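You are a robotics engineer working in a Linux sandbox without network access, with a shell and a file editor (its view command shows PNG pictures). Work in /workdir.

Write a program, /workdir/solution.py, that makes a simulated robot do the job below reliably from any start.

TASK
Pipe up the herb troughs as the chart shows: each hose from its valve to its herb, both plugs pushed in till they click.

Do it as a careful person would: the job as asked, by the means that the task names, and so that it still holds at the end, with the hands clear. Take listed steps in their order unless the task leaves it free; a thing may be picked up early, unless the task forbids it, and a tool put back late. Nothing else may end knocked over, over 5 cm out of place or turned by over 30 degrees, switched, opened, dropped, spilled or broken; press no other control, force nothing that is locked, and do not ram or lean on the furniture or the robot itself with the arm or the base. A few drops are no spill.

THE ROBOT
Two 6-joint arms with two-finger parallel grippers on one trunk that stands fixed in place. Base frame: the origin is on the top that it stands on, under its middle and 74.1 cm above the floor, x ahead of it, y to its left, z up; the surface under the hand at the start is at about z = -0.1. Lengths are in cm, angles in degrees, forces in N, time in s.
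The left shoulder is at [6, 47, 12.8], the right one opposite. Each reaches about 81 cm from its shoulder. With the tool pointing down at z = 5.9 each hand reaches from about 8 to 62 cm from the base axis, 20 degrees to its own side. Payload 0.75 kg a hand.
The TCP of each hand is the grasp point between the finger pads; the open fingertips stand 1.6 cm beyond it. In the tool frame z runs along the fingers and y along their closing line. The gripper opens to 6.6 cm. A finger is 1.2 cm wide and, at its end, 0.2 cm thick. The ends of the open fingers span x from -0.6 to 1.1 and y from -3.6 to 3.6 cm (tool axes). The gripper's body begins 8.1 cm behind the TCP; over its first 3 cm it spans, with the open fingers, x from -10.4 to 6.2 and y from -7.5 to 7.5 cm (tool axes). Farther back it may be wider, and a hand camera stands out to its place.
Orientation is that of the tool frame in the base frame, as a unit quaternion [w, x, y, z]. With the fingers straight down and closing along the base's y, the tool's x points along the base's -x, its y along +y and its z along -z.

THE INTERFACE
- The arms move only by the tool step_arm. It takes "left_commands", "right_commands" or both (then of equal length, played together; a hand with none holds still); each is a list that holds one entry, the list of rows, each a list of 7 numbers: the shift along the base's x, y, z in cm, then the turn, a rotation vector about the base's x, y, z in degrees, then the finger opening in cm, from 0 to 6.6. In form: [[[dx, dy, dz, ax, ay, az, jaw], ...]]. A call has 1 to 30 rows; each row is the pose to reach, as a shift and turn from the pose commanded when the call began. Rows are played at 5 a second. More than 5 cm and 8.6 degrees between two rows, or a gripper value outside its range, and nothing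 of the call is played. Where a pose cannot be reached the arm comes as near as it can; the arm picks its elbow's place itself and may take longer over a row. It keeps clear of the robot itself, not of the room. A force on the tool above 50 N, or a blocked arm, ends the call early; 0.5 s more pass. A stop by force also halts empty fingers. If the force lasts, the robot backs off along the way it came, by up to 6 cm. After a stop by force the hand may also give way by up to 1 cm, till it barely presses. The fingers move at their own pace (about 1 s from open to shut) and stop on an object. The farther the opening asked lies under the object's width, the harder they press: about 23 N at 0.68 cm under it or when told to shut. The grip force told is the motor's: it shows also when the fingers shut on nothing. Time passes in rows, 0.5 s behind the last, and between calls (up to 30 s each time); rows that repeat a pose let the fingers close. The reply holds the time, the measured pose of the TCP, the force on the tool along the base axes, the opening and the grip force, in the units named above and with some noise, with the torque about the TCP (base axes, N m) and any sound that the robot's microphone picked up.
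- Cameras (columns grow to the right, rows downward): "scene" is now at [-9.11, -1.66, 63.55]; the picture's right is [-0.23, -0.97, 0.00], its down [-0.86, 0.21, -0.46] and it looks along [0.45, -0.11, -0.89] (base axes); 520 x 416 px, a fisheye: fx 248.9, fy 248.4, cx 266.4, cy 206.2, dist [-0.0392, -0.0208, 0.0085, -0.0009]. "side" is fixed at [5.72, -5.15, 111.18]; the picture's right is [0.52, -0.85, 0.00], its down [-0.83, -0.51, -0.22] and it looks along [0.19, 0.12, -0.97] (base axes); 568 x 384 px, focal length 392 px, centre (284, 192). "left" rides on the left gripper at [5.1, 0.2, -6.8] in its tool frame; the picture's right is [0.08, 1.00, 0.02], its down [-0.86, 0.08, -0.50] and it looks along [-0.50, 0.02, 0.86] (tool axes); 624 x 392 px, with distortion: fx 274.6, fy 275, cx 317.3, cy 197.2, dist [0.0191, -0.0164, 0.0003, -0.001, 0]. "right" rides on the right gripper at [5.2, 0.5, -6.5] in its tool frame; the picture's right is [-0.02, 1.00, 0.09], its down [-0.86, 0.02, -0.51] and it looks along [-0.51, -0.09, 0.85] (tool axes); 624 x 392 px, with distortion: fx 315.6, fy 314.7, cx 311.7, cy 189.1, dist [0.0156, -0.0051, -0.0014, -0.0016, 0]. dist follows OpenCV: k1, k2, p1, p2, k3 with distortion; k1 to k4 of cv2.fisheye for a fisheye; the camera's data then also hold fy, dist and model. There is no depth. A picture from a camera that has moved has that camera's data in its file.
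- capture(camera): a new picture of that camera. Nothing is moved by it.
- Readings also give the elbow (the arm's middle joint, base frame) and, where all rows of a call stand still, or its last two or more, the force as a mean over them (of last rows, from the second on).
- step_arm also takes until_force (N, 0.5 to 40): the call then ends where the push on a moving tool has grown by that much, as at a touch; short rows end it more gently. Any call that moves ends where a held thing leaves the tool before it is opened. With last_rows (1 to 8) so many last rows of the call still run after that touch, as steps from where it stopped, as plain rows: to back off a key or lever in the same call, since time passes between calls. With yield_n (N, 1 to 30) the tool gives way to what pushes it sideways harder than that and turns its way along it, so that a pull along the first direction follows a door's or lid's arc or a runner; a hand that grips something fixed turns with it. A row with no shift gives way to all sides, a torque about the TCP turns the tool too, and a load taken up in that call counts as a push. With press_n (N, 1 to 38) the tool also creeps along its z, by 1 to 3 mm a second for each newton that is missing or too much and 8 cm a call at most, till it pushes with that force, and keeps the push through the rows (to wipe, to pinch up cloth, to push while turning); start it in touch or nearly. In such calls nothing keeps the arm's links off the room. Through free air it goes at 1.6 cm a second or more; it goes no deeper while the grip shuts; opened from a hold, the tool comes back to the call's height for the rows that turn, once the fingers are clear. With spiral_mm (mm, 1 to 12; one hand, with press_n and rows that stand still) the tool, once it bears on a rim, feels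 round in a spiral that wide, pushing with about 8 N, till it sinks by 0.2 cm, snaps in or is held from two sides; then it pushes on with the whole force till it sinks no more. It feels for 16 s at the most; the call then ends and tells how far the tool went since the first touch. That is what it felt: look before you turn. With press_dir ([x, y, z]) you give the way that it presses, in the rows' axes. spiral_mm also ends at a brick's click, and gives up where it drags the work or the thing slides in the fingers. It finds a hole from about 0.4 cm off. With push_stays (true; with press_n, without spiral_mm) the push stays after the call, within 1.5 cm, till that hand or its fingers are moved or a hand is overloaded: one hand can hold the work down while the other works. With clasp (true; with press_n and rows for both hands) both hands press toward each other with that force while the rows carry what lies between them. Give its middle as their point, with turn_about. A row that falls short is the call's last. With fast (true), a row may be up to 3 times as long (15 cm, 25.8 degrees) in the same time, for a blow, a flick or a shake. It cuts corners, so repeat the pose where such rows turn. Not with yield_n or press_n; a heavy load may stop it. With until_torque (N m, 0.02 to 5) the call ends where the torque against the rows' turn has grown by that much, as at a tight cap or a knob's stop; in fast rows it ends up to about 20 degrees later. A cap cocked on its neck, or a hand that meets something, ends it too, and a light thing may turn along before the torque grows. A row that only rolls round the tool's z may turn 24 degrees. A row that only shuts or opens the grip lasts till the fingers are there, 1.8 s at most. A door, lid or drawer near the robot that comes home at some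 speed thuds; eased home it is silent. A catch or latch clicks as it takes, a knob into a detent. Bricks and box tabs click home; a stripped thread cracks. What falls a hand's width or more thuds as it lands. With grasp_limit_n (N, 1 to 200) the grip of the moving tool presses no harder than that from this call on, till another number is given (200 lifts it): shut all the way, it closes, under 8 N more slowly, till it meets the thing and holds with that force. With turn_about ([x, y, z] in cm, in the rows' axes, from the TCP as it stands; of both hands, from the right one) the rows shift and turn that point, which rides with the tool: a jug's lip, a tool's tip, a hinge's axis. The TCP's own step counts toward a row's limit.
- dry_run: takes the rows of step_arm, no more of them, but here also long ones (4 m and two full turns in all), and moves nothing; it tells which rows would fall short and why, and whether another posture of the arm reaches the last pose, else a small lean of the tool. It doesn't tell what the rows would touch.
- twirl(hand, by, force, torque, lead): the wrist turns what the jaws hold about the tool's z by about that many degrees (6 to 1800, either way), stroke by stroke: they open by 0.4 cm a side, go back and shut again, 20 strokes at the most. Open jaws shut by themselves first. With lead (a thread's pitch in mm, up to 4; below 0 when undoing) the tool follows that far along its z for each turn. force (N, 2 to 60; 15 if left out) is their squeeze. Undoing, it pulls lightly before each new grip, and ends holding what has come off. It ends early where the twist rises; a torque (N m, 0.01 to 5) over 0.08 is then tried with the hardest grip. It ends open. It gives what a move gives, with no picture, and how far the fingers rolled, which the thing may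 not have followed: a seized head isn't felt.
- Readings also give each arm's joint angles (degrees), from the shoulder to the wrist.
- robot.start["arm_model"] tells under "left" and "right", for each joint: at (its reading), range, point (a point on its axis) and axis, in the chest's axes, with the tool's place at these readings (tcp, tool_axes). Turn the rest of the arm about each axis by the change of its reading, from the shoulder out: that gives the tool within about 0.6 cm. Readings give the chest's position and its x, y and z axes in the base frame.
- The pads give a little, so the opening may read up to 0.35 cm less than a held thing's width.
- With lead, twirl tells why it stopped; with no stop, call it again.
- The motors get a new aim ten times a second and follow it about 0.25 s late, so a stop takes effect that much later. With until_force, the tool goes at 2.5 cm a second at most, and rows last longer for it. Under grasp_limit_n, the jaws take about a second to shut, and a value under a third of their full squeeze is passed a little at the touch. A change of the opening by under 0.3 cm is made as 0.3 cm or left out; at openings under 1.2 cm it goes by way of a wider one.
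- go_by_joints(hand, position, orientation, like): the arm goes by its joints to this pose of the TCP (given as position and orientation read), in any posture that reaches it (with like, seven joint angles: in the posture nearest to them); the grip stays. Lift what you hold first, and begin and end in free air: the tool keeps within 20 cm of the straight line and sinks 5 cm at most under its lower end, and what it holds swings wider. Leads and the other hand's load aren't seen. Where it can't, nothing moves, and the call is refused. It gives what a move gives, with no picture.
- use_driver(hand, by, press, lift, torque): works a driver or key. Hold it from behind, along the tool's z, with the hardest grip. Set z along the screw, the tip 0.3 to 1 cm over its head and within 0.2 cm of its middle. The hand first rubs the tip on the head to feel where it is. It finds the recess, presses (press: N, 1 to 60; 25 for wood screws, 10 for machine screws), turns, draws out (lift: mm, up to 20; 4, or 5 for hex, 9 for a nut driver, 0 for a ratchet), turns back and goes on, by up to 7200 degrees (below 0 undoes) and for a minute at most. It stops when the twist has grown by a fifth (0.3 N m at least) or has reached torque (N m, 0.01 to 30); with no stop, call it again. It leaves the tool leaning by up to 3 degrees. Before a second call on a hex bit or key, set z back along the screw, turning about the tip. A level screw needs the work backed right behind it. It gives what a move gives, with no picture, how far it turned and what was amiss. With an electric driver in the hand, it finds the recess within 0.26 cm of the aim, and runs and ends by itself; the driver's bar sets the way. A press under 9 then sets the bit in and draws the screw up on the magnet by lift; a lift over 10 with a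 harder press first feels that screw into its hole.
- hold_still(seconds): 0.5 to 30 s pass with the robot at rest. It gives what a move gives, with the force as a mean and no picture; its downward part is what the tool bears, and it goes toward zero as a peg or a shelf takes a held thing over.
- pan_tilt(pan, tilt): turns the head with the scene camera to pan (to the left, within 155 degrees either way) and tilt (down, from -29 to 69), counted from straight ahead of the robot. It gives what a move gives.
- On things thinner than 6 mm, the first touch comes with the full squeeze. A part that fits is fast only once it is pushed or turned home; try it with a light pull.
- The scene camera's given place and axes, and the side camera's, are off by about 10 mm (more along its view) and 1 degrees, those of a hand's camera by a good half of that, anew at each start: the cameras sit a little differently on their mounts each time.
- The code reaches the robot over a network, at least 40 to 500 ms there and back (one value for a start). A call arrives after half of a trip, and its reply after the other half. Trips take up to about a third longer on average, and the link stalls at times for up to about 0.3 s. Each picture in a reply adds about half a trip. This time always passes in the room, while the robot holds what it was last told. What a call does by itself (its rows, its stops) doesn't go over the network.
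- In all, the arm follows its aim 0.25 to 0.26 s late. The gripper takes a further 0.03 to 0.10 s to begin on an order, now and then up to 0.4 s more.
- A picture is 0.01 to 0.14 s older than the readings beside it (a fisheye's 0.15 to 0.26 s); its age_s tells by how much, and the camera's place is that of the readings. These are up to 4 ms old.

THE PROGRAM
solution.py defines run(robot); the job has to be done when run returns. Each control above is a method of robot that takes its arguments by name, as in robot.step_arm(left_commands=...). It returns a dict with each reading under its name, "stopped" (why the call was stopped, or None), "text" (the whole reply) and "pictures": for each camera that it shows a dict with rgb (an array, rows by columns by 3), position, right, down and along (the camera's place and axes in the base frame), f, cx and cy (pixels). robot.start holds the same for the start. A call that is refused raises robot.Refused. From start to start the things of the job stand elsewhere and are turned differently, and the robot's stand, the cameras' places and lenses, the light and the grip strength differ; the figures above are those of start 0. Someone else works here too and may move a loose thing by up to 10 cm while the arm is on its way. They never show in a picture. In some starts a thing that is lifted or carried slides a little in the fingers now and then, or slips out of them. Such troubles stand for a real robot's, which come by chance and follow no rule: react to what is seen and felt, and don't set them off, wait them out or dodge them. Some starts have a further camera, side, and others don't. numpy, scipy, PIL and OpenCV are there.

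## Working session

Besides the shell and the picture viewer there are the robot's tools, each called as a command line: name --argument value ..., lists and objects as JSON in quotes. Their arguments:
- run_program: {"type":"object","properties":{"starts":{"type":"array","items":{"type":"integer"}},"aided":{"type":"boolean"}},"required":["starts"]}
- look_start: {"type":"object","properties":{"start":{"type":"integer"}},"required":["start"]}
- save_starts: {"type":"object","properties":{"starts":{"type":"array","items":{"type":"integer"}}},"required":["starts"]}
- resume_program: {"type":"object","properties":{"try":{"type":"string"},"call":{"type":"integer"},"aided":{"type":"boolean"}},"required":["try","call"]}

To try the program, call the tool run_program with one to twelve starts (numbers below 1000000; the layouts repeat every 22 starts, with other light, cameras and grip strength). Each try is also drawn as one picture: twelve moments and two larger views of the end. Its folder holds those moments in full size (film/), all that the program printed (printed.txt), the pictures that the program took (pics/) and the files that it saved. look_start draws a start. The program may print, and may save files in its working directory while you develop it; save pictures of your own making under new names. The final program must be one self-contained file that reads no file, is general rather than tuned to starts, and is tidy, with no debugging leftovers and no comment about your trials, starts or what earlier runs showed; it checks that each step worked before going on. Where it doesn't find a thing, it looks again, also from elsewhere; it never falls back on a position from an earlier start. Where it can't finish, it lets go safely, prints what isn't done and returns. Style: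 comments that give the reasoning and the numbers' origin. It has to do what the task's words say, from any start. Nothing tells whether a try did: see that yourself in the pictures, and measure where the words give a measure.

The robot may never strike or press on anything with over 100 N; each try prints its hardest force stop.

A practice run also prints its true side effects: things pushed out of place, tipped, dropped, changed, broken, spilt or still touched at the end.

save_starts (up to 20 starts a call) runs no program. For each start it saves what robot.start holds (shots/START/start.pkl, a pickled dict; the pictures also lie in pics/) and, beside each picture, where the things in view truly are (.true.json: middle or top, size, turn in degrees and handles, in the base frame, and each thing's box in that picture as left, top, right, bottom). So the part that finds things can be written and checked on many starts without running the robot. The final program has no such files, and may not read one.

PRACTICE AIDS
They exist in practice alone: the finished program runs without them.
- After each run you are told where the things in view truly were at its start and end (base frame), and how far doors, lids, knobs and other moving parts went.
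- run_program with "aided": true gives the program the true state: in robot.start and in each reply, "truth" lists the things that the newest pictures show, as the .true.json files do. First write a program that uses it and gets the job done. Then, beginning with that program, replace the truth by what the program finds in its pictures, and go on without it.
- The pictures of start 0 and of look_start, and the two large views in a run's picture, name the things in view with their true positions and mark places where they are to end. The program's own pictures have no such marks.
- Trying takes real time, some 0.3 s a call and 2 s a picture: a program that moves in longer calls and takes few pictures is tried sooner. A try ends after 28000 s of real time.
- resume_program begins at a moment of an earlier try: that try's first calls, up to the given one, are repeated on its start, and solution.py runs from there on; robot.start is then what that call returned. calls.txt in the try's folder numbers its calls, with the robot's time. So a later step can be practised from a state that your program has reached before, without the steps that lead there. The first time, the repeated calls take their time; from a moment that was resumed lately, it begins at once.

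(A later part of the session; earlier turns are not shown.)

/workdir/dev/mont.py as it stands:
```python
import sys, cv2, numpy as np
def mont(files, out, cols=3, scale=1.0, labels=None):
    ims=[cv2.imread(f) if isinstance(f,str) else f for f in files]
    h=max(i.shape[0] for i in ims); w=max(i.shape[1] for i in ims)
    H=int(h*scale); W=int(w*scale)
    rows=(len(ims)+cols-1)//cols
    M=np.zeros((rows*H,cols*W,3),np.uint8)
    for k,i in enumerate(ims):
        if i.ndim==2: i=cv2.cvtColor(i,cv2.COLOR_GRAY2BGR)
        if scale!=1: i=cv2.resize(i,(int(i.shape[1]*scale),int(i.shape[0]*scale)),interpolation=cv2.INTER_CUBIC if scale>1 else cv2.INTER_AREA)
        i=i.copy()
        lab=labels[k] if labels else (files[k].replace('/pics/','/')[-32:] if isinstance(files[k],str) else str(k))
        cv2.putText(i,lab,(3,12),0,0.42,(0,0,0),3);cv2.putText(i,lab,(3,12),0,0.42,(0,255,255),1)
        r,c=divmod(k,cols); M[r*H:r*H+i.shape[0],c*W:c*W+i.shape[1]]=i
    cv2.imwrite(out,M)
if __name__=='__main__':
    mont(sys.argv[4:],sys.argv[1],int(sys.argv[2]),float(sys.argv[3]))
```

View /workdir/view/a.png

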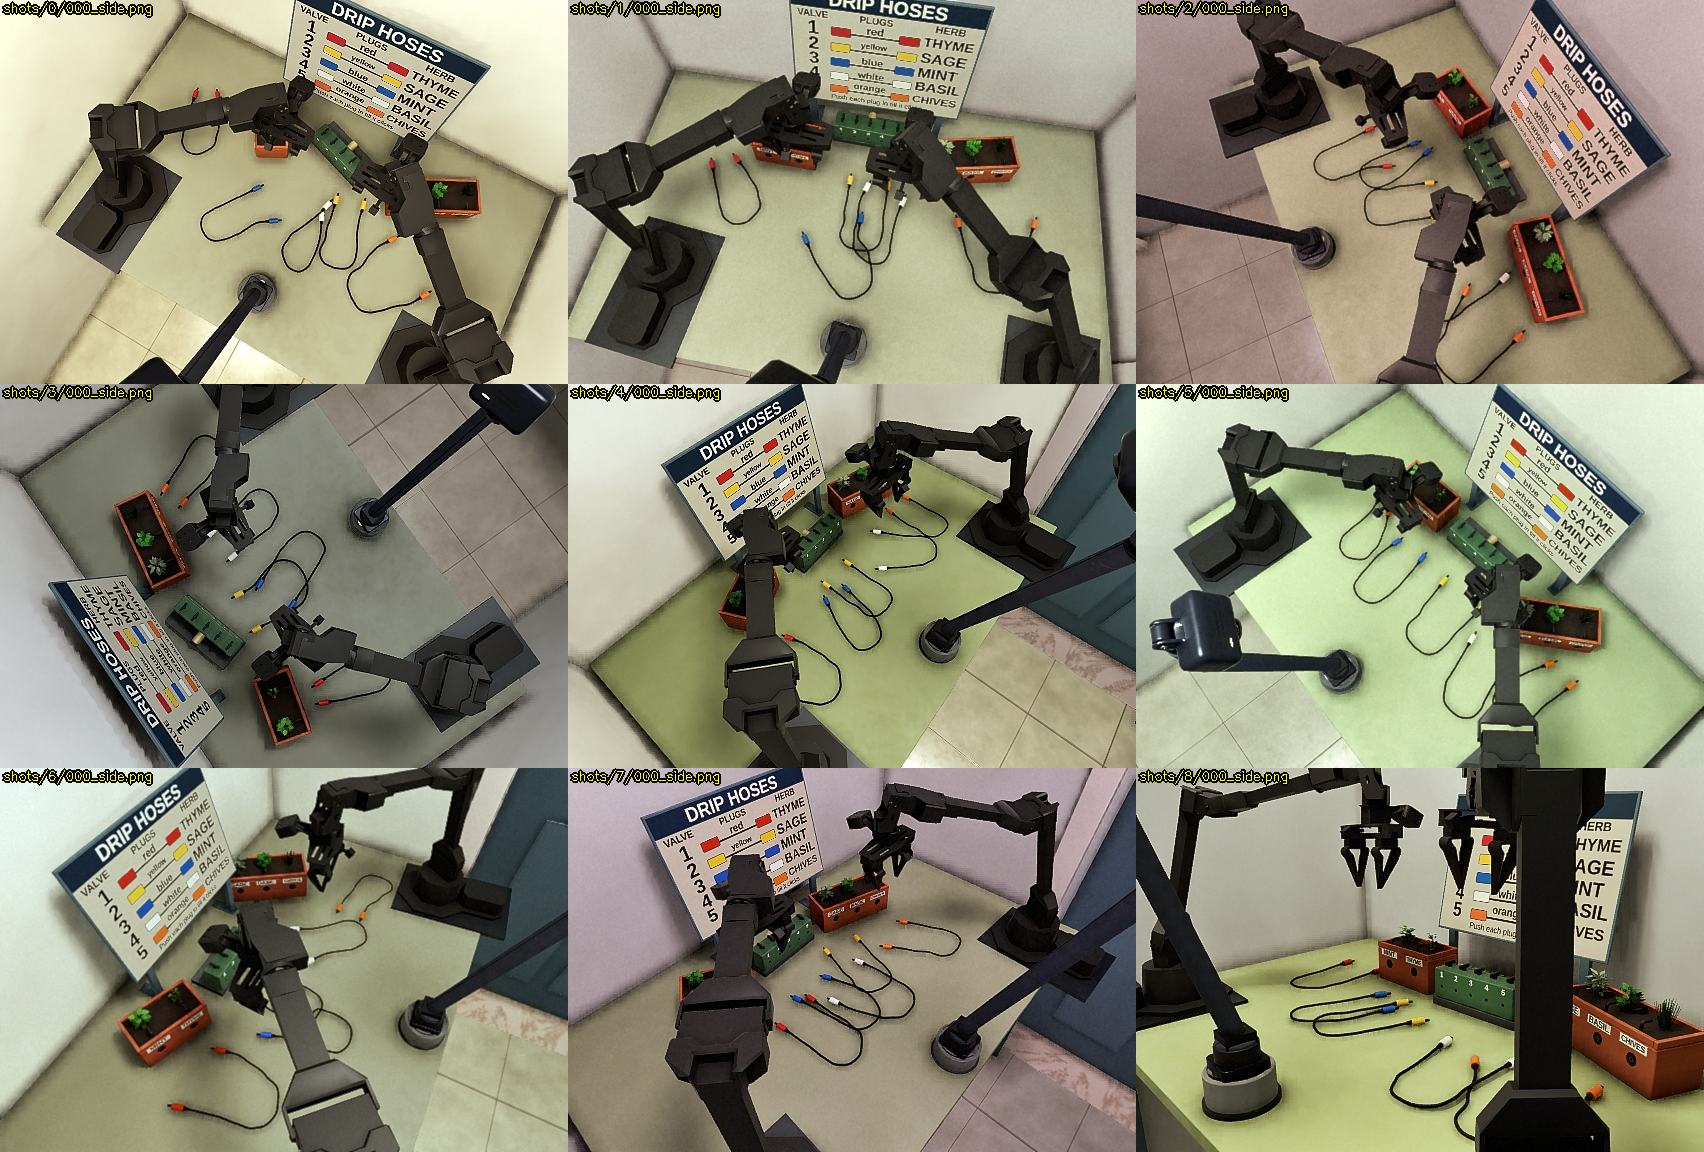

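View /workdir/view/b.png

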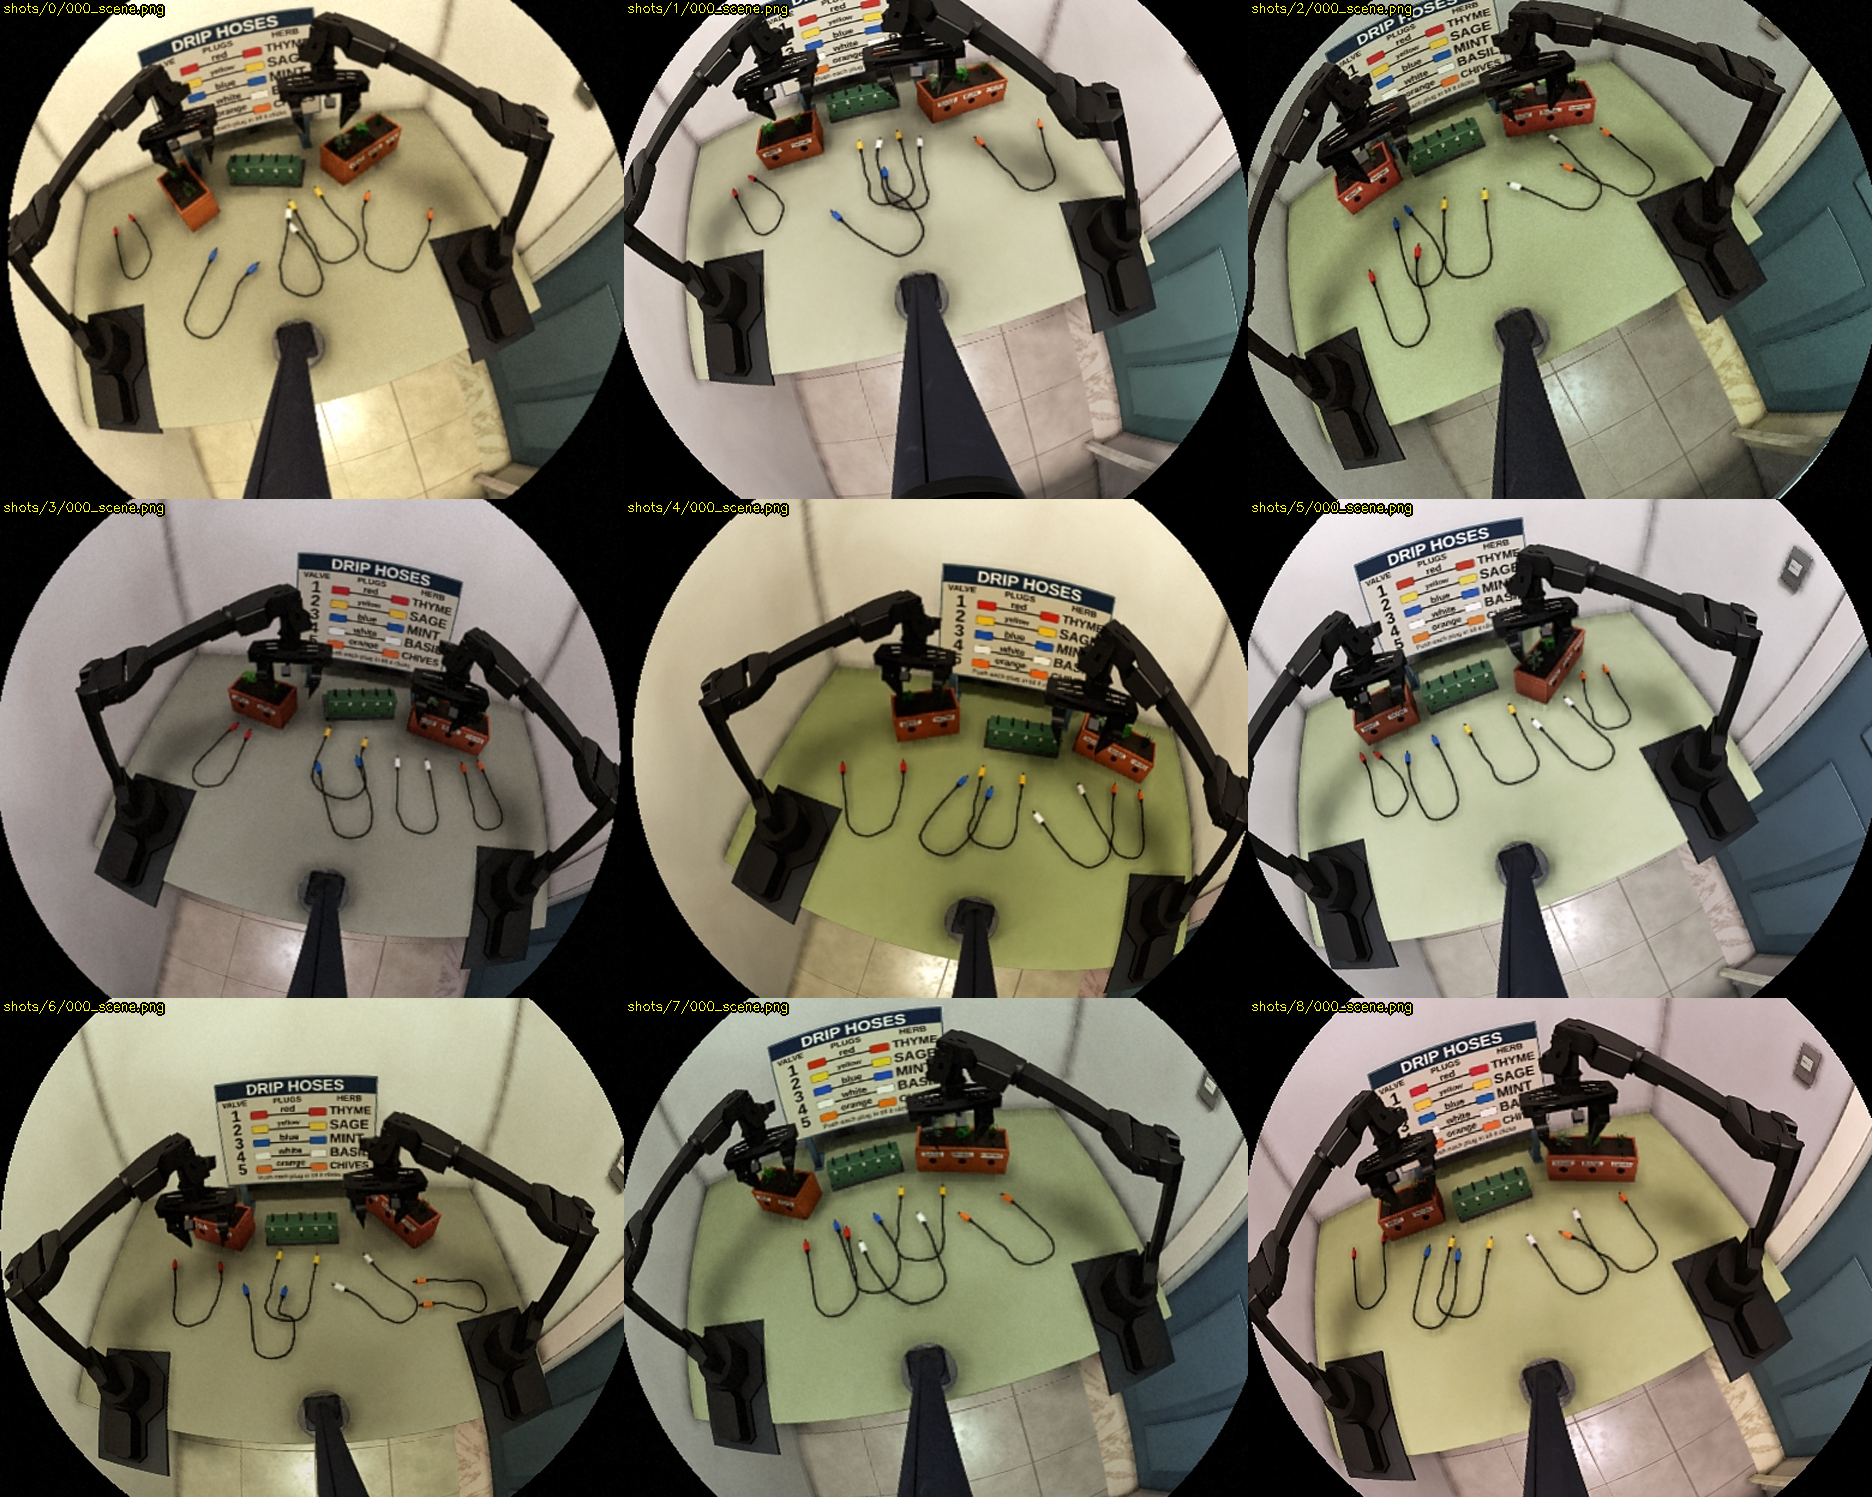

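```bash
cd /workdir; cat > dev/truths.py <<'EOF'
import json,glob,pickle
names=set()
for s in range(40):
    T={}
    for f in glob.glob(f'shots/{s}/pics/*.true.json'):
        for t in json.load(open(f))['things']:
            T[(t['name'],tuple(t['centre']))]=t; names.add(t['name'])
    out=[]
    for (n,c),t in sorted(T.items()):
        if 'plug' in n and 'drip' not in n: out.append(f"{n[0]}({c[0]:.0f},{c[1]:.0f},{c[2]:.1f};{(t['yaw']+90+180)%360-180:.0f})")
    tr=[(n,c,t['size'],t['yaw']) for (n,c),t in T.items() if 'plug' not in n]
    sz=[t['size'] for (n,c),t in T.items() if 'hose plug' in n][0]
    if s<24: print(s,tr,sz,' '.join(out))
    else: print(s,tr,sz)
print(names)
EOF
python3 dev/truths.py
python3 dev/mont.py view/b.png 4 0.95 shots/{9,10,11,12,13,14,15,16,17,18,19,20,21,22,23,24}/pics/000_scene.png
```

```text
0 [('short herb trough', (42.9, 21.0, 6.1), [17.0, 9.4, 12.4], -151.0)] [1.4, 1.4, 4.5] b(20,6,0.6;-54) b(25,16,0.6;-32) o(23,-40,0.6;-29) o(32,-25,0.6;-33) r(41,48,0.6;15) r(44,42,0.6;40) w(28,-5,0.6;26) w(31,-4,1.7;-12) y(34,-6,0.6;13) y(37,-13,0.6;12)
1 [('short herb trough', (45.3, 28.5, 5.9), [17.1, 9.4, 12.5], -86.0)] [1.4, 1.4, 4.5] b(22,16,0.4;40) b(31,4,0.6;5) o(37,-21,0.4;25) o(42,-40,0.4;-11) r(35,48,0.4;31) r(39,42,0.4;54) w(38,-6,0.4;-9) w(40,5,0.4;-12) y(41,10,0.4;7) y(42,-1,0.4;6)
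2 [('long herb trough', (51.7, -29.0, 6.0), [24.4, 9.7, 13.3], -101.0)] [1.5, 1.5, 4.6] b(37,18,0.0;-1) b(39,14,0.0;21) o(32,-26,0.0;36) o(39,-41,0.0;19) r(26,28,0.0;6) r(27,15,0.1;-19) w(33,-12,0.0;41) w(43,-27,0.0;19) y(33,-5,0.0;-15) y(36,5,0.0;-17)
3 [('short herb trough', (46.8, 27.3, 6.0), [17.3, 9.5, 12.6], -104.0)] [1.4, 1.4, 4.6] b(30,8,0.4;23) b(34,-2,0.4;23) o(39,-32,0.4;14) o(41,-38,0.4;26) r(36,29,0.4;-1) r(38,34,0.4;-26) w(36,-12,0.4;6) w(37,-21,0.4;14) y(41,-3,0.4;-7) y(42,8,0.4;-7)
4 [('short herb trough', (48.3, 25.0, 5.7), [17.4, 9.5, 12.7], -63.0)] [1.4, 1.4, 4.6] b(31,3,0.1;-7) b(33,11,0.1;-25) o(40,-40,0.1;6) o(40,-30,0.1;-7) r(28,41,0.1;28) r(33,26,0.1;20) w(27,-10,0.1;46) w(38,-20,0.1;31) y(36,6,0.1;2) y(37,-4,0.1;2)
5 [('long herb trough', (48.9, -25.2, 6.5), [24.2, 9.6, 13.2], -48.0)] [1.4, 1.4, 4.6] b(34,20,0.6;-2) b(37,11,0.6;15) o(43,-33,0.6;-20) o(43,-40,0.6;-5) r(38,29,0.6;41) r(39,34,0.6;22) w(32,-15,0.6;19) w(36,-25,0.6;16) y(37,2,0.6;13) y(39,-10,0.6;5)
6 [('short herb trough', (55.4, 23.8, 5.7), [17.6, 9.7, 12.9], -115.0)] [1.5, 1.5, 4.7] b(32,6,0.2;-13) b(34,16,0.0;16) o(24,-29,0.0;87) o(31,-30,0.0;87) r(42,24,0.0;9) r(44,39,0.0;12) w(32,-8,0.0;55) w(40,-17,0.0;25) y(42,-3,0.0;-15) y(44,7,0.0;-15)
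7 [('short herb trough', (49.6, 29.6, 6.0), [16.9, 9.3, 12.3], -117.0)] [1.4, 1.4, 4.5] b(37,6,0.6;23) b(37,16,0.5;15) o(34,-15,0.5;37) o(37,-27,0.5;33) r(34,24,0.5;9) r(35,13,0.5;6) w(30,10,0.6;15) w(35,-5,0.6;15) y(42,-11,0.5;-11) y(44,-1,0.5;-11)
8 [('short herb trough', (52.7, 22.4, 5.7), [17.5, 9.6, 12.8], -89.0)] [1.4, 1.4, 4.6] b(36,12,0.0;-15) b(40,20,0.0;-23) o(32,-15,0.0;44) o(39,-33,0.0;4) r(48,45,0.0;4) r(49,34,0.0;-1) w(34,-7,0.0;14) w(37,-20,0.0;0) y(36,3,0.0;-22) y(40,13,0.0;-22)
9 [('short herb trough', (53.3, 23.0, 5.3), [16.8, 9.2, 12.3], -81.0)] [1.4, 1.4, 4.4] b(31,12,-0.1;-13) b(32,21,-0.1;-21) o(30,-41,-0.1;-12) o(35,-34,-0.1;-26) r(40,26,-0.1;-55) r(50,42,-0.1;-21) w(31,-20,-0.1;-40) w(36,-15,-0.1;-57) y(37,-10,-0.1;-35) y(46,-1,-0.1;-46)
10 [('long herb trough', (51.8, -26.5, 5.6), [24.1, 9.6, 13.2], -67.0)] [1.4, 1.4, 4.6] b(38,8,-0.3;-16) b(40,25,-0.3;6) o(35,-37,-0.3;-35) o(40,-17,-0.3;2) r(26,29,-0.3;47) r(33,20,-0.2;45) w(30,0,-0.3;-17) w(30,-8,-0.3;-21) y(42,-4,-0.3;5) y(42,7,-0.3;4)
11 [('valve block', (49.7, 2.1, 4.0), [21.1, 9.8, 9.7], -114.0)] [1.5, 1.5, 4.7] b(35,14,-0.1;-36) b(40,24,-0.1;-37) o(28,-32,-0.1;-17) o(32,-20,-0.1;-7) r(36,32,0.0;-1) r(40,41,-0.1;-6) w(33,-8,-0.1;3) w(34,3,-0.1;1) y(37,-12,-0.1;-1) y(37,-1,-0.1;-1)
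12 [('valve block', (50.6, -2.2, 4.0), [21.2, 9.8, 9.7], -89.0)] [1.5, 1.5, 4.7] b(33,20,-0.1;-2) b(34,10,-0.1;-5) o(29,-21,-0.1;-1) o(30,-29,-0.1;14) r(36,33,-0.1;-27) r(39,41,-0.1;-39) w(31,-24,-0.1;-7) w(32,-13,-0.1;-7) y(27,2,-0.1;40) y(31,-7,0.2;16)
13 [('short herb trough', (43.6, 27.3, 5.6), [17.2, 9.4, 12.6], -92.0)] [1.4, 1.4, 4.5] b(22,14,0.0;25) b(26,-3,0.0;9) o(31,-36,0.0;-29) o(33,-30,0.0;-45) r(21,16,0.0;4) r(23,28,0.0;3) w(31,-6,0.0;3) w(31,-16,0.0;3) y(21,-14,0.0;-53) y(36,-0,0.0;-14)
14 [('valve block', (48.5, -2.1, 4.5), [20.4, 9.5, 9.4], -102.0)] [1.4, 1.4, 4.5] b(29,12,0.6;12) b(32,4,0.6;21) o(26,-15,0.6;21) o(32,-25,0.6;21) r(30,27,0.6;-1) r(31,16,0.6;-5) w(36,-12,0.6;16) w(36,-20,0.6;24) y(34,6,0.6;5) y(35,-4,0.6;5)
15 [('long herb trough', (47.8, -20.2, 6.2), [23.4, 9.3, 12.8], -59.0)] [1.4, 1.4, 4.5] b(34,30,0.5;6) b(35,20,0.5;6) o(34,-28,0.5;27) o(37,-30,0.5;52) r(21,34,0.5;34) r(26,23,0.6;22) w(31,-5,0.5;21) w(34,-14,0.5;26) y(33,5,0.5;-8) y(37,12,0.5;-23)
16 [('short herb trough', (49.6, 24.6, 5.9), [17.2, 9.4, 12.5], -87.0)] [1.4, 1.4, 4.5] b(30,9,0.3;-31) b(38,22,0.3;-16) o(30,-30,0.3;-27) o(31,-32,0.3;-2) r(24,31,0.3;5) r(26,16,0.4;15) w(29,-9,0.4;39) w(37,-23,0.3;23) y(32,-14,0.3;-11) y(34,-4,0.3;-11)
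17 [('short herb trough', (52.4, 24.2, 6.1), [17.0, 9.3, 12.4], -110.0)] [1.4, 1.4, 4.5] b(37,26,0.5;31) b(44,14,0.5;18) o(29,-23,0.5;-14) o(30,-15,0.5;-29) r(38,28,0.5;-22) r(39,34,0.5;-41) w(31,-13,0.5;-19) w(33,-1,0.6;-8) y(35,8,0.5;26) y(39,-2,0.5;26)
18 [('valve block', (48.8, 2.8, 4.4), [20.8, 9.6, 9.5], -86.0)] [1.4, 1.4, 4.6] b(28,22,0.4;17) b(30,14,0.4;45) o(41,-36,0.4;-15) o(41,-24,0.4;-8) r(34,32,0.4;29) r(40,16,0.4;-3) w(31,-11,0.4;14) w(33,-17,0.4;39) y(31,5,0.4;30) y(39,-9,0.4;6)
19 [('long herb trough', (51.0, -23.2, 6.2), [23.9, 9.5, 13.1], -110.0)] [1.4, 1.4, 4.6] b(44,12,0.4;12) b(45,1,0.4;2) o(35,-25,0.4;-2) o(36,-38,0.4;-10) r(36,22,0.4;3) r(36,36,0.4;12) w(34,-4,0.4;-1) w(35,-13,0.4;5) y(40,-10,0.4;-1) y(40,0,0.4;2)
20 [('valve block', (47.4, 1.0, 4.2), [21.3, 9.9, 9.8], -82.0)] [1.5, 1.5, 4.7] b(26,5,0.0;26) b(32,-5,0.0;25) o(38,-35,0.0;-21) o(39,-39,0.0;5) r(29,29,0.0;27) r(33,19,0.0;25) w(28,-16,0.0;35) w(34,-21,0.0;35) y(33,-10,0.0;6) y(37,-1,0.0;-3)
21 [('short herb trough', (57.3, 25.8, 5.2), [16.8, 9.2, 12.3], -120.0)] [1.4, 1.4, 4.4] b(28,13,-0.2;28) b(36,-0,-0.2;5) o(32,-36,-0.2;-2) o(34,-23,-0.2;1) r(31,31,-0.2;34) r(37,21,-0.2;24) w(33,-5,-0.2;38) w(42,-13,-0.2;23) y(41,-5,-0.2;-11) y(46,4,-0.2;-12)
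22 [('short herb trough', (42.9, 21.0, 6.1), [17.0, 9.4, 12.4], -151.0)] [1.4, 1.4, 4.5] b(20,6,0.6;-54) b(25,16,0.6;-32) o(23,-40,0.6;-30) o(32,-25,0.6;-33) r(41,48,0.6;17) r(44,42,0.6;40) w(28,-6,0.6;15) w(31,-4,0.7;-11) y(34,-6,0.6;14) y(37,-13,0.6;13)
23 [('short herb trough', (45.3, 28.5, 5.9), [17.1, 9.4, 12.5], -86.0)] [1.4, 1.4, 4.5] b(21,16,0.4;39) b(31,4,0.6;4) o(36,-21,0.4;24) o(42,-40,0.4;-13) r(35,48,0.4;30) r(39,42,0.4;55) w(38,-6,0.4;-9) w(40,5,0.4;-12) y(41,10,0.4;7) y(42,-1,0.4;6)
24 [('long herb trough', (51.7, -29.0, 6.0), [24.4, 9.7, 13.3], -101.0)] [1.5, 1.5, 4.6]
25 [('long herb trough', (51.1, -26.8, 6.3), [23.9, 9.5, 13.1], -99.0)] [1.4, 1.4, 4.6]
26 [('short herb trough', (48.3, 25.0, 5.7), [17.4, 9.5, 12.7], -63.0)] [1.4, 1.4, 4.6]
27 [('short herb trough', (48.6, 24.0, 6.3), [17.5, 9.6, 12.8], -84.0)] [1.4, 1.4, 4.6]
28 [('valve block', (52.5, -0.2, 4.1), [20.9, 9.7, 9.6], -95.0)] [1.5, 1.5, 4.7]
29 [('long herb trough', (52.7, -18.5, 6.3), [23.4, 9.3, 12.8], -103.0)] [1.4, 1.4, 4.5]
30 [('short herb trough', (52.7, 22.4, 5.7), [17.5, 9.6, 12.8], -89.0), ('valve block', (51.4, -0.4, 4.0), [20.8, 9.6, 9.5], -86.0)] [1.4, 1.4, 4.6]
31 [('long herb trough', (50.9, -31.8, 5.6), [23.3, 9.2, 12.7], -70.0)] [1.4, 1.4, 4.4]
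32 [('long herb trough', (51.8, -26.5, 5.6), [24.1, 9.6, 13.2], -67.0)] [1.4, 1.4, 4.6]
33 [('valve block', (49.7, 2.1, 4.0), [21.1, 9.8, 9.7], -114.0)] [1.5, 1.5, 4.7]
34 [('long herb trough', (45.1, -31.7, 5.9), [24.8, 9.8, 13.5], -80.0)] [1.5, 1.5, 4.7]
35 [('short herb trough', (43.6, 27.3, 5.6), [17.2, 9.4, 12.6], -92.0)] [1.4, 1.4, 4.5]
36 [('valve block', (48.5, -2.1, 4.5), [20.4, 9.5, 9.4], -102.0)] [1.4, 1.4, 4.5]
37 [('long herb trough', (47.8, -20.2, 6.2), [23.4, 9.3, 12.8], -59.0)] [1.4, 1.4, 4.5]
38 [('valve block', (47.5, -3.0, 4.3), [20.4, 9.4, 9.3], -88.0)] [1.4, 1.4, 4.5]
39 [('long herb trough', (44.3, -24.7, 6.3), [23.5, 9.3, 12.9], -88.0)] [1.4, 1.4, 4.5]
{'white hose plug', 'drip hose with yellow plugs', 'drip hose with orange plugs', 'long herb trough', 'short herb trough', 'drip hose with blue plugs', 'orange hose plug', 'drip hose with white plugs', 'yellow hose plug', 'blue hose plug', 'valve block', 'drip hose with red plugs', 'red hose plug'}
```

View /workdir/view/b.png

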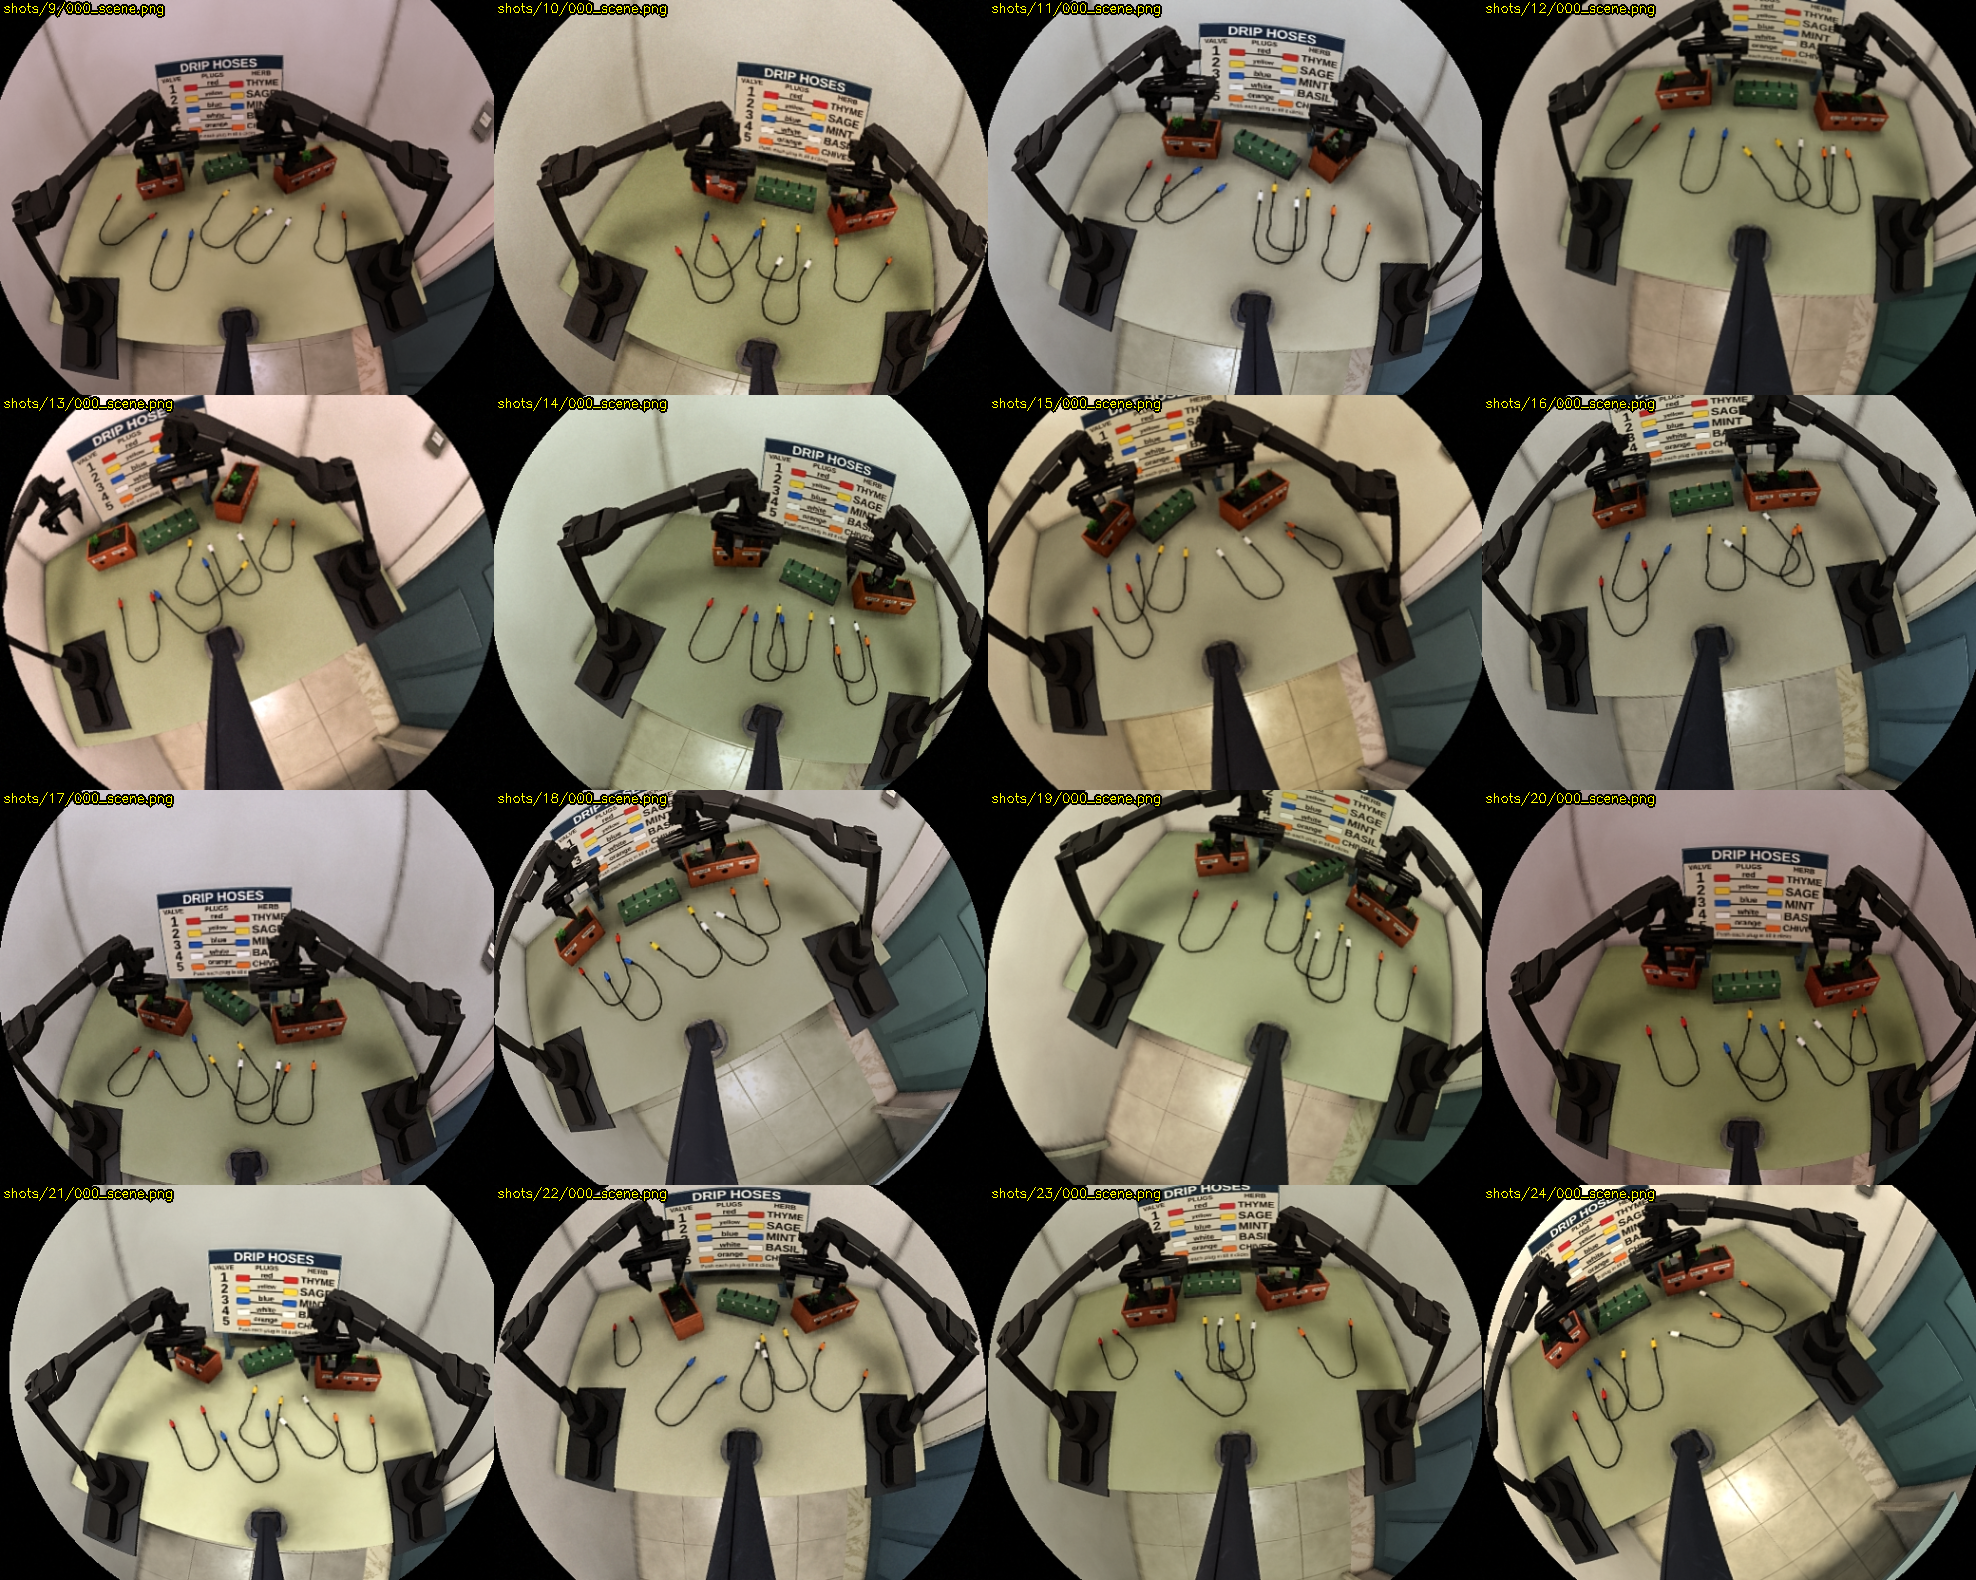

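```bash
cd /workdir; cat > dev/base0.py <<'EOF'
import numpy as np, cv2, time
from scipy.spatial.transform import Rotation as Rot
def Rq(q): return Rot.from_quat([q[1],q[2],q[3],q[0]]).as_matrix()
def rv(v): return Rot.from_rotvec(np.radians(v)).as_matrix()
def vr(R): return np.degrees(Rot.from_matrix(R).as_rotvec())
DOWN=np.diag([-1.,1,-1])
def tool(yaw,tilt): return rv([0,0,yaw])@rv([0,-tilt,0])@DOWN
class Arm:
    def __init__(s,robot,name):
        s.r=robot; s.n=name; s.upd(robot.start); s.cp=s.p.copy(); s.cR=s.R.copy(); s.jaw=min(6.6,s.op)
    def upd(s,o):
        s.o=o; s.p=np.array(o[s.n+'_position']); s.R=Rq(o[s.n+'_orientation']); s.F=np.array(o[s.n+'_contact_force']); s.op=o[s.n+'_opening']
    def rows(s,p,R,jaw,step=3.,astep=7.,hold=0):
        d=np.array(p)-s.cp; a=vr(R@s.cR.T)
        n=int(max(1,np.ceil(np.linalg.norm(d)/step),np.ceil(np.linalg.norm(a)/astep)))
        return [[*map(float,d*min(i,n)/n),*map(float,a*min(i,n)/n),float(jaw)] for i in range(1,n+1+hold)]
    def go(s,p=None,R=None,jaw=None,step=3.,astep=7.,hold=0,**kw):
        p=s.cp if p is None else np.array(p,float); R=s.cR if R is None else R
        if jaw is not None: s.jaw=jaw
        o=s.r.step_arm(**{s.n+'_commands':[s.rows(p,R,s.jaw,step,astep,hold)]},**kw)
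        s.cp=p.copy(); s.cR=R.copy(); s.upd(o)
        print(s.n,'t',o['time'],'cmd',p.round(2),'err',(s.p-p).round(2),vr(s.R@R.T).round(1),'F',s.F,'op',s.op,o[s.n+'_gripper_force'],o['stopped'],list(o['pictures']),o.get('sound'))
        return o
EOF
cat dev/base0.py > solution.py; cat >> solution.py <<'EOF'
def run(robot):
    L=Arm(robot,'left'); R=Arm(robot,'right')
    print(robot.start.keys()); print([x for x in dir(robot) if x[0]!='_'])
    o=L.go([25,38,25],tool(0,20)); print(o['text']); print(o.keys())
    R.go([25,-38,25],tool(0,20))
    o=robot.pan_tilt(pan=0,tilt=50); print(o['text'],list(o['pictures']))
    o=robot.capture(camera='scene'); print(o['text'],o.keys())
    for t in o['truth']:
        print(t)
    for p,y,t in [([32,27,12],0,25),([37,25,5],4,25),([36,2,12],0,25),([43,2,6],0,25),([38,2,8],0,50)]:
        L.go(p,tool(y,t)); o=robot.capture(camera='left'); print([t for t in o['truth'] if 'plug' not in t['name']])
    L.go([25,38,25],tool(0,20))
    for p,y,t in [([32,-24,12],0,25),([42,-22,6],0,25),([36.5,-21,6],25,25)]:
        R.go(p,tool(y,t)); o=robot.capture(camera='right'); print([t for t in o['truth'] if 'plug' not in t['name']])
    o=robot.capture(camera='side')
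    print(robot.dry_run(right_commands=[[[10,0,0,0,0,0,6],[40,60,0,0,0,0,6]]]))
EOF
```

```text
(no output)
```

run_program --starts '[1]' --aided true

```text
start 1: the program ran to its end; ended at 26 s after 23 calls; force stops 0; side effects: none; picture: runs/004_start1/film.png
truly, at the start (base frame, cm): drip hose with red plugs middle [28.0, 37.4, 0.0]; red hose plug middle [35.2, 47.6, 0.4], turned -59.0 degrees; red hose plug middle [38.8, 41.8, 0.4], turned -36.0 degrees; drip hose with blue plugs middle [17.2, 3.8, 0.2]; blue hose plug middle [21.6, 16.3, 0.4], turned -50.0 degrees; blue hose plug middle [30.7, 4.0, 0.6], turned -85.0 degrees; drip hose with yellow plugs middle [29.7, 3.2, 0.2]; yellow hose plug middle [40.8, 9.7, 0.4], turned -83.0 degrees; yellow hose plug middle [42.0, -0.6, 0.4], turned -84.0 degrees; drip hose with white plugs middle [27.6, 0.0, 0.3]; white hose plug middle [40.1, 4.8, 0.4], turned -102.0 degrees; white hose plug middle [38.5, -5.5, 0.4], turned -99.0 degrees; drip hose with orange plugs middle [28.0, -32.3, 0.0]; orange hose plug middle [36.6, -20.7, 0.4], turned -65.0 degrees; orange hose plug middle [41.5, -40.0, 0.4], turned -101.0 degrees; short herb trough middle [45.3, 28.5, 5.9], turned -86.0 degrees
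truly, at the end (base frame, cm): drip hose with red plugs middle [28.0, 37.4, 0.0]; red hose plug middle [38.8, 41.8, 0.4], turned -36.0 degrees; drip hose with blue plugs middle [17.2, 3.8, 0.2]; blue hose plug middle [21.6, 16.3, 0.4], turned -50.0 degrees; blue hose plug middle [30.7, 4.0, 0.6], turned -85.0 degrees; drip hose with yellow plugs middle [29.7, 3.2, 0.2]; yellow hose plug middle [40.8, 9.7, 0.4], turned -83.0 degrees; yellow hose plug middle [42.0, -0.6, 0.4], turned -84.0 degrees; drip hose with white plugs middle [27.6, 0.0, 0.3]; white hose plug middle [40.1, 4.8, 0.4], turned -102.0 degrees; white hose plug middle [38.5, -5.5, 0.4], turned -99.0 degrees; drip hose with orange plugs middle [28.0, -32.3, 0.0]; orange hose plug middle [36.6, -20.7, 0.4], turned -65.0 degrees; orange hose plug middle [41.5, -40.0, 0.4], turned -101.0 degrees; long herb trough middle [53.1, -19.6, 6.1], turned -72.0 degrees; short herb trough middle [45.3, 28.5, 5.9], turned -86.0 degrees
1 is at the shoulder); short by 45.2 cm and 0.0 degrees; no clear posture reaches the last pose from here)', 'truth': [{'name': 'drip hose with red plugs', 'centre': [28.0, 37.4, 0.0], 'corners': [[37.5, 40.1, 0.4], [33.5, 46.6, 0.4], [20.8, 36.8, -0.1], [25.8, 30.8, -0.1]], 'top_z': 0.4}, {'name': 'red hose plug', 'centre': [38.8, 41.8, 0.4], 'size': [1.4, 1.4, 4.5], 'yaw': -36.0, 'tilt': 90, 'foot_top_z': [-0.3, 1.1]}, {'name': 'drip hose with blue plugs', 'centre': [17.2, 3.8, 0.2], 'corners': [[28.7, 3.9, 1.0], [20.0, 14.9, 0.4], [9.9, 3.1, -0.1], [14.9, -2.7, 0.1]], 'top_z': 1.6}, {'name': 'blue hose plug', 'centre': [21.6, 16.3, 0.4], 'size': [1.4, 1.4, 4.5], 'yaw': -50.0, 'tilt': 90, 'foot_top_z': [-0.3, 1.1]}, {'name': 'blue hose plug', 'centre': [30.7, 4.0, 0.6], 'size': [1.4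, 1.4, 4.5], 'yaw': -85.0, 'tilt': 78, 'foot_top_z': [-0.6, 1.8]}, {'name': 'drip hose with yellow plugs', 'centre': [29.7, 3.2, 0.2], 'corners': [[39.9, -0.8, 0.4], [38.7, 9.5, 0.4], [23.3, 6.8, 0.0], [23.8, -1.3, 0.6]], 'top_z': 0.6}, {'name': 'yellow hose plug', 'centre': [40.8, 9.7, 0.4], 'size': [1.4, 1.4, 4.5], 'yaw': -83.0, 'tilt': 90, 'foot_top_z': [-0.4, 1.1]}, {'name': 'yellow hose plug', 'centre': [42.0, -0.6, 0.4], 'size': [1.4, 1.4, 4.5], 'yaw': -84.0, 'tilt': 90, 'foot_top_z': [-0.4, 1.1]}, {'name': 'drip hose with white plugs', 'centre': [27.6, 0.0, 0.3], 'corners': [[38.1, 5.3, 0.3], [21.7, 3.1, 0.8], [21.0, -4.2, 0.3], [36.5, -5.1, 0.4]], 'top_z': 0.8}, {'name': 'white hose plug', 'centre': [40.1, 4.8, 0.4], 'size': [1.4, 1.4, 4.5], 'yaw': -102.0, 'tilt': 93, 'foot_top_z': [-0.4, 1.3]}, {'name': 'white hose plug', 'centre': [38.5, -5.5, 0.4], 'size': [1.4, 1.4, 4.5], 'yaw': -99.0, 'tilt': 90, 'foot_top_z': [-0.4, 1.1]}, {'name': 'drip hose with orange plugs', 'centre': [28.0, -32.3, 0.0], 'corners': [[39.5, -39.6, 0.4], [34.7, -21.6, 0.4], [21.5, -28.7, -0.1], [24.0, -37.7, -0.1]], 'top_z': 0.4}, {'name': 'orange hose plug', 'centre': [36.6, -20.7, 0.4], 'size': [1.4, 1.4, 4.5], 'yaw': -65.0, 'tilt': 90, 'foot_top_z': [-0.3, 1.1]}, {'name': 'orange hose plug', 'centre': [41.5, -40.0, 0.4], 'size': [1.4, 1.4, 4.5], 'yaw': -101.0, 'tilt': 90, 'foot_top_z': [-0.3, 1.1]}, {'name': 'long herb trough', 'centre': [53.1, -19.6, 6.1], 'size': [23.7, 9.4, 13.0], 'yaw': -72.0, 'tilt': 0, 'foot_top_z': [-0.3, 12.6]}, {'name': 'short herb trough', 'centre': [45.3, 28.5, 5.9], 'size': [17.1, 9.4, 12.5], 'yaw': -86.0, 'tilt': 0, 'foot_top_z': [-0.3, 12.1]}], 'pictures': {}}
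```

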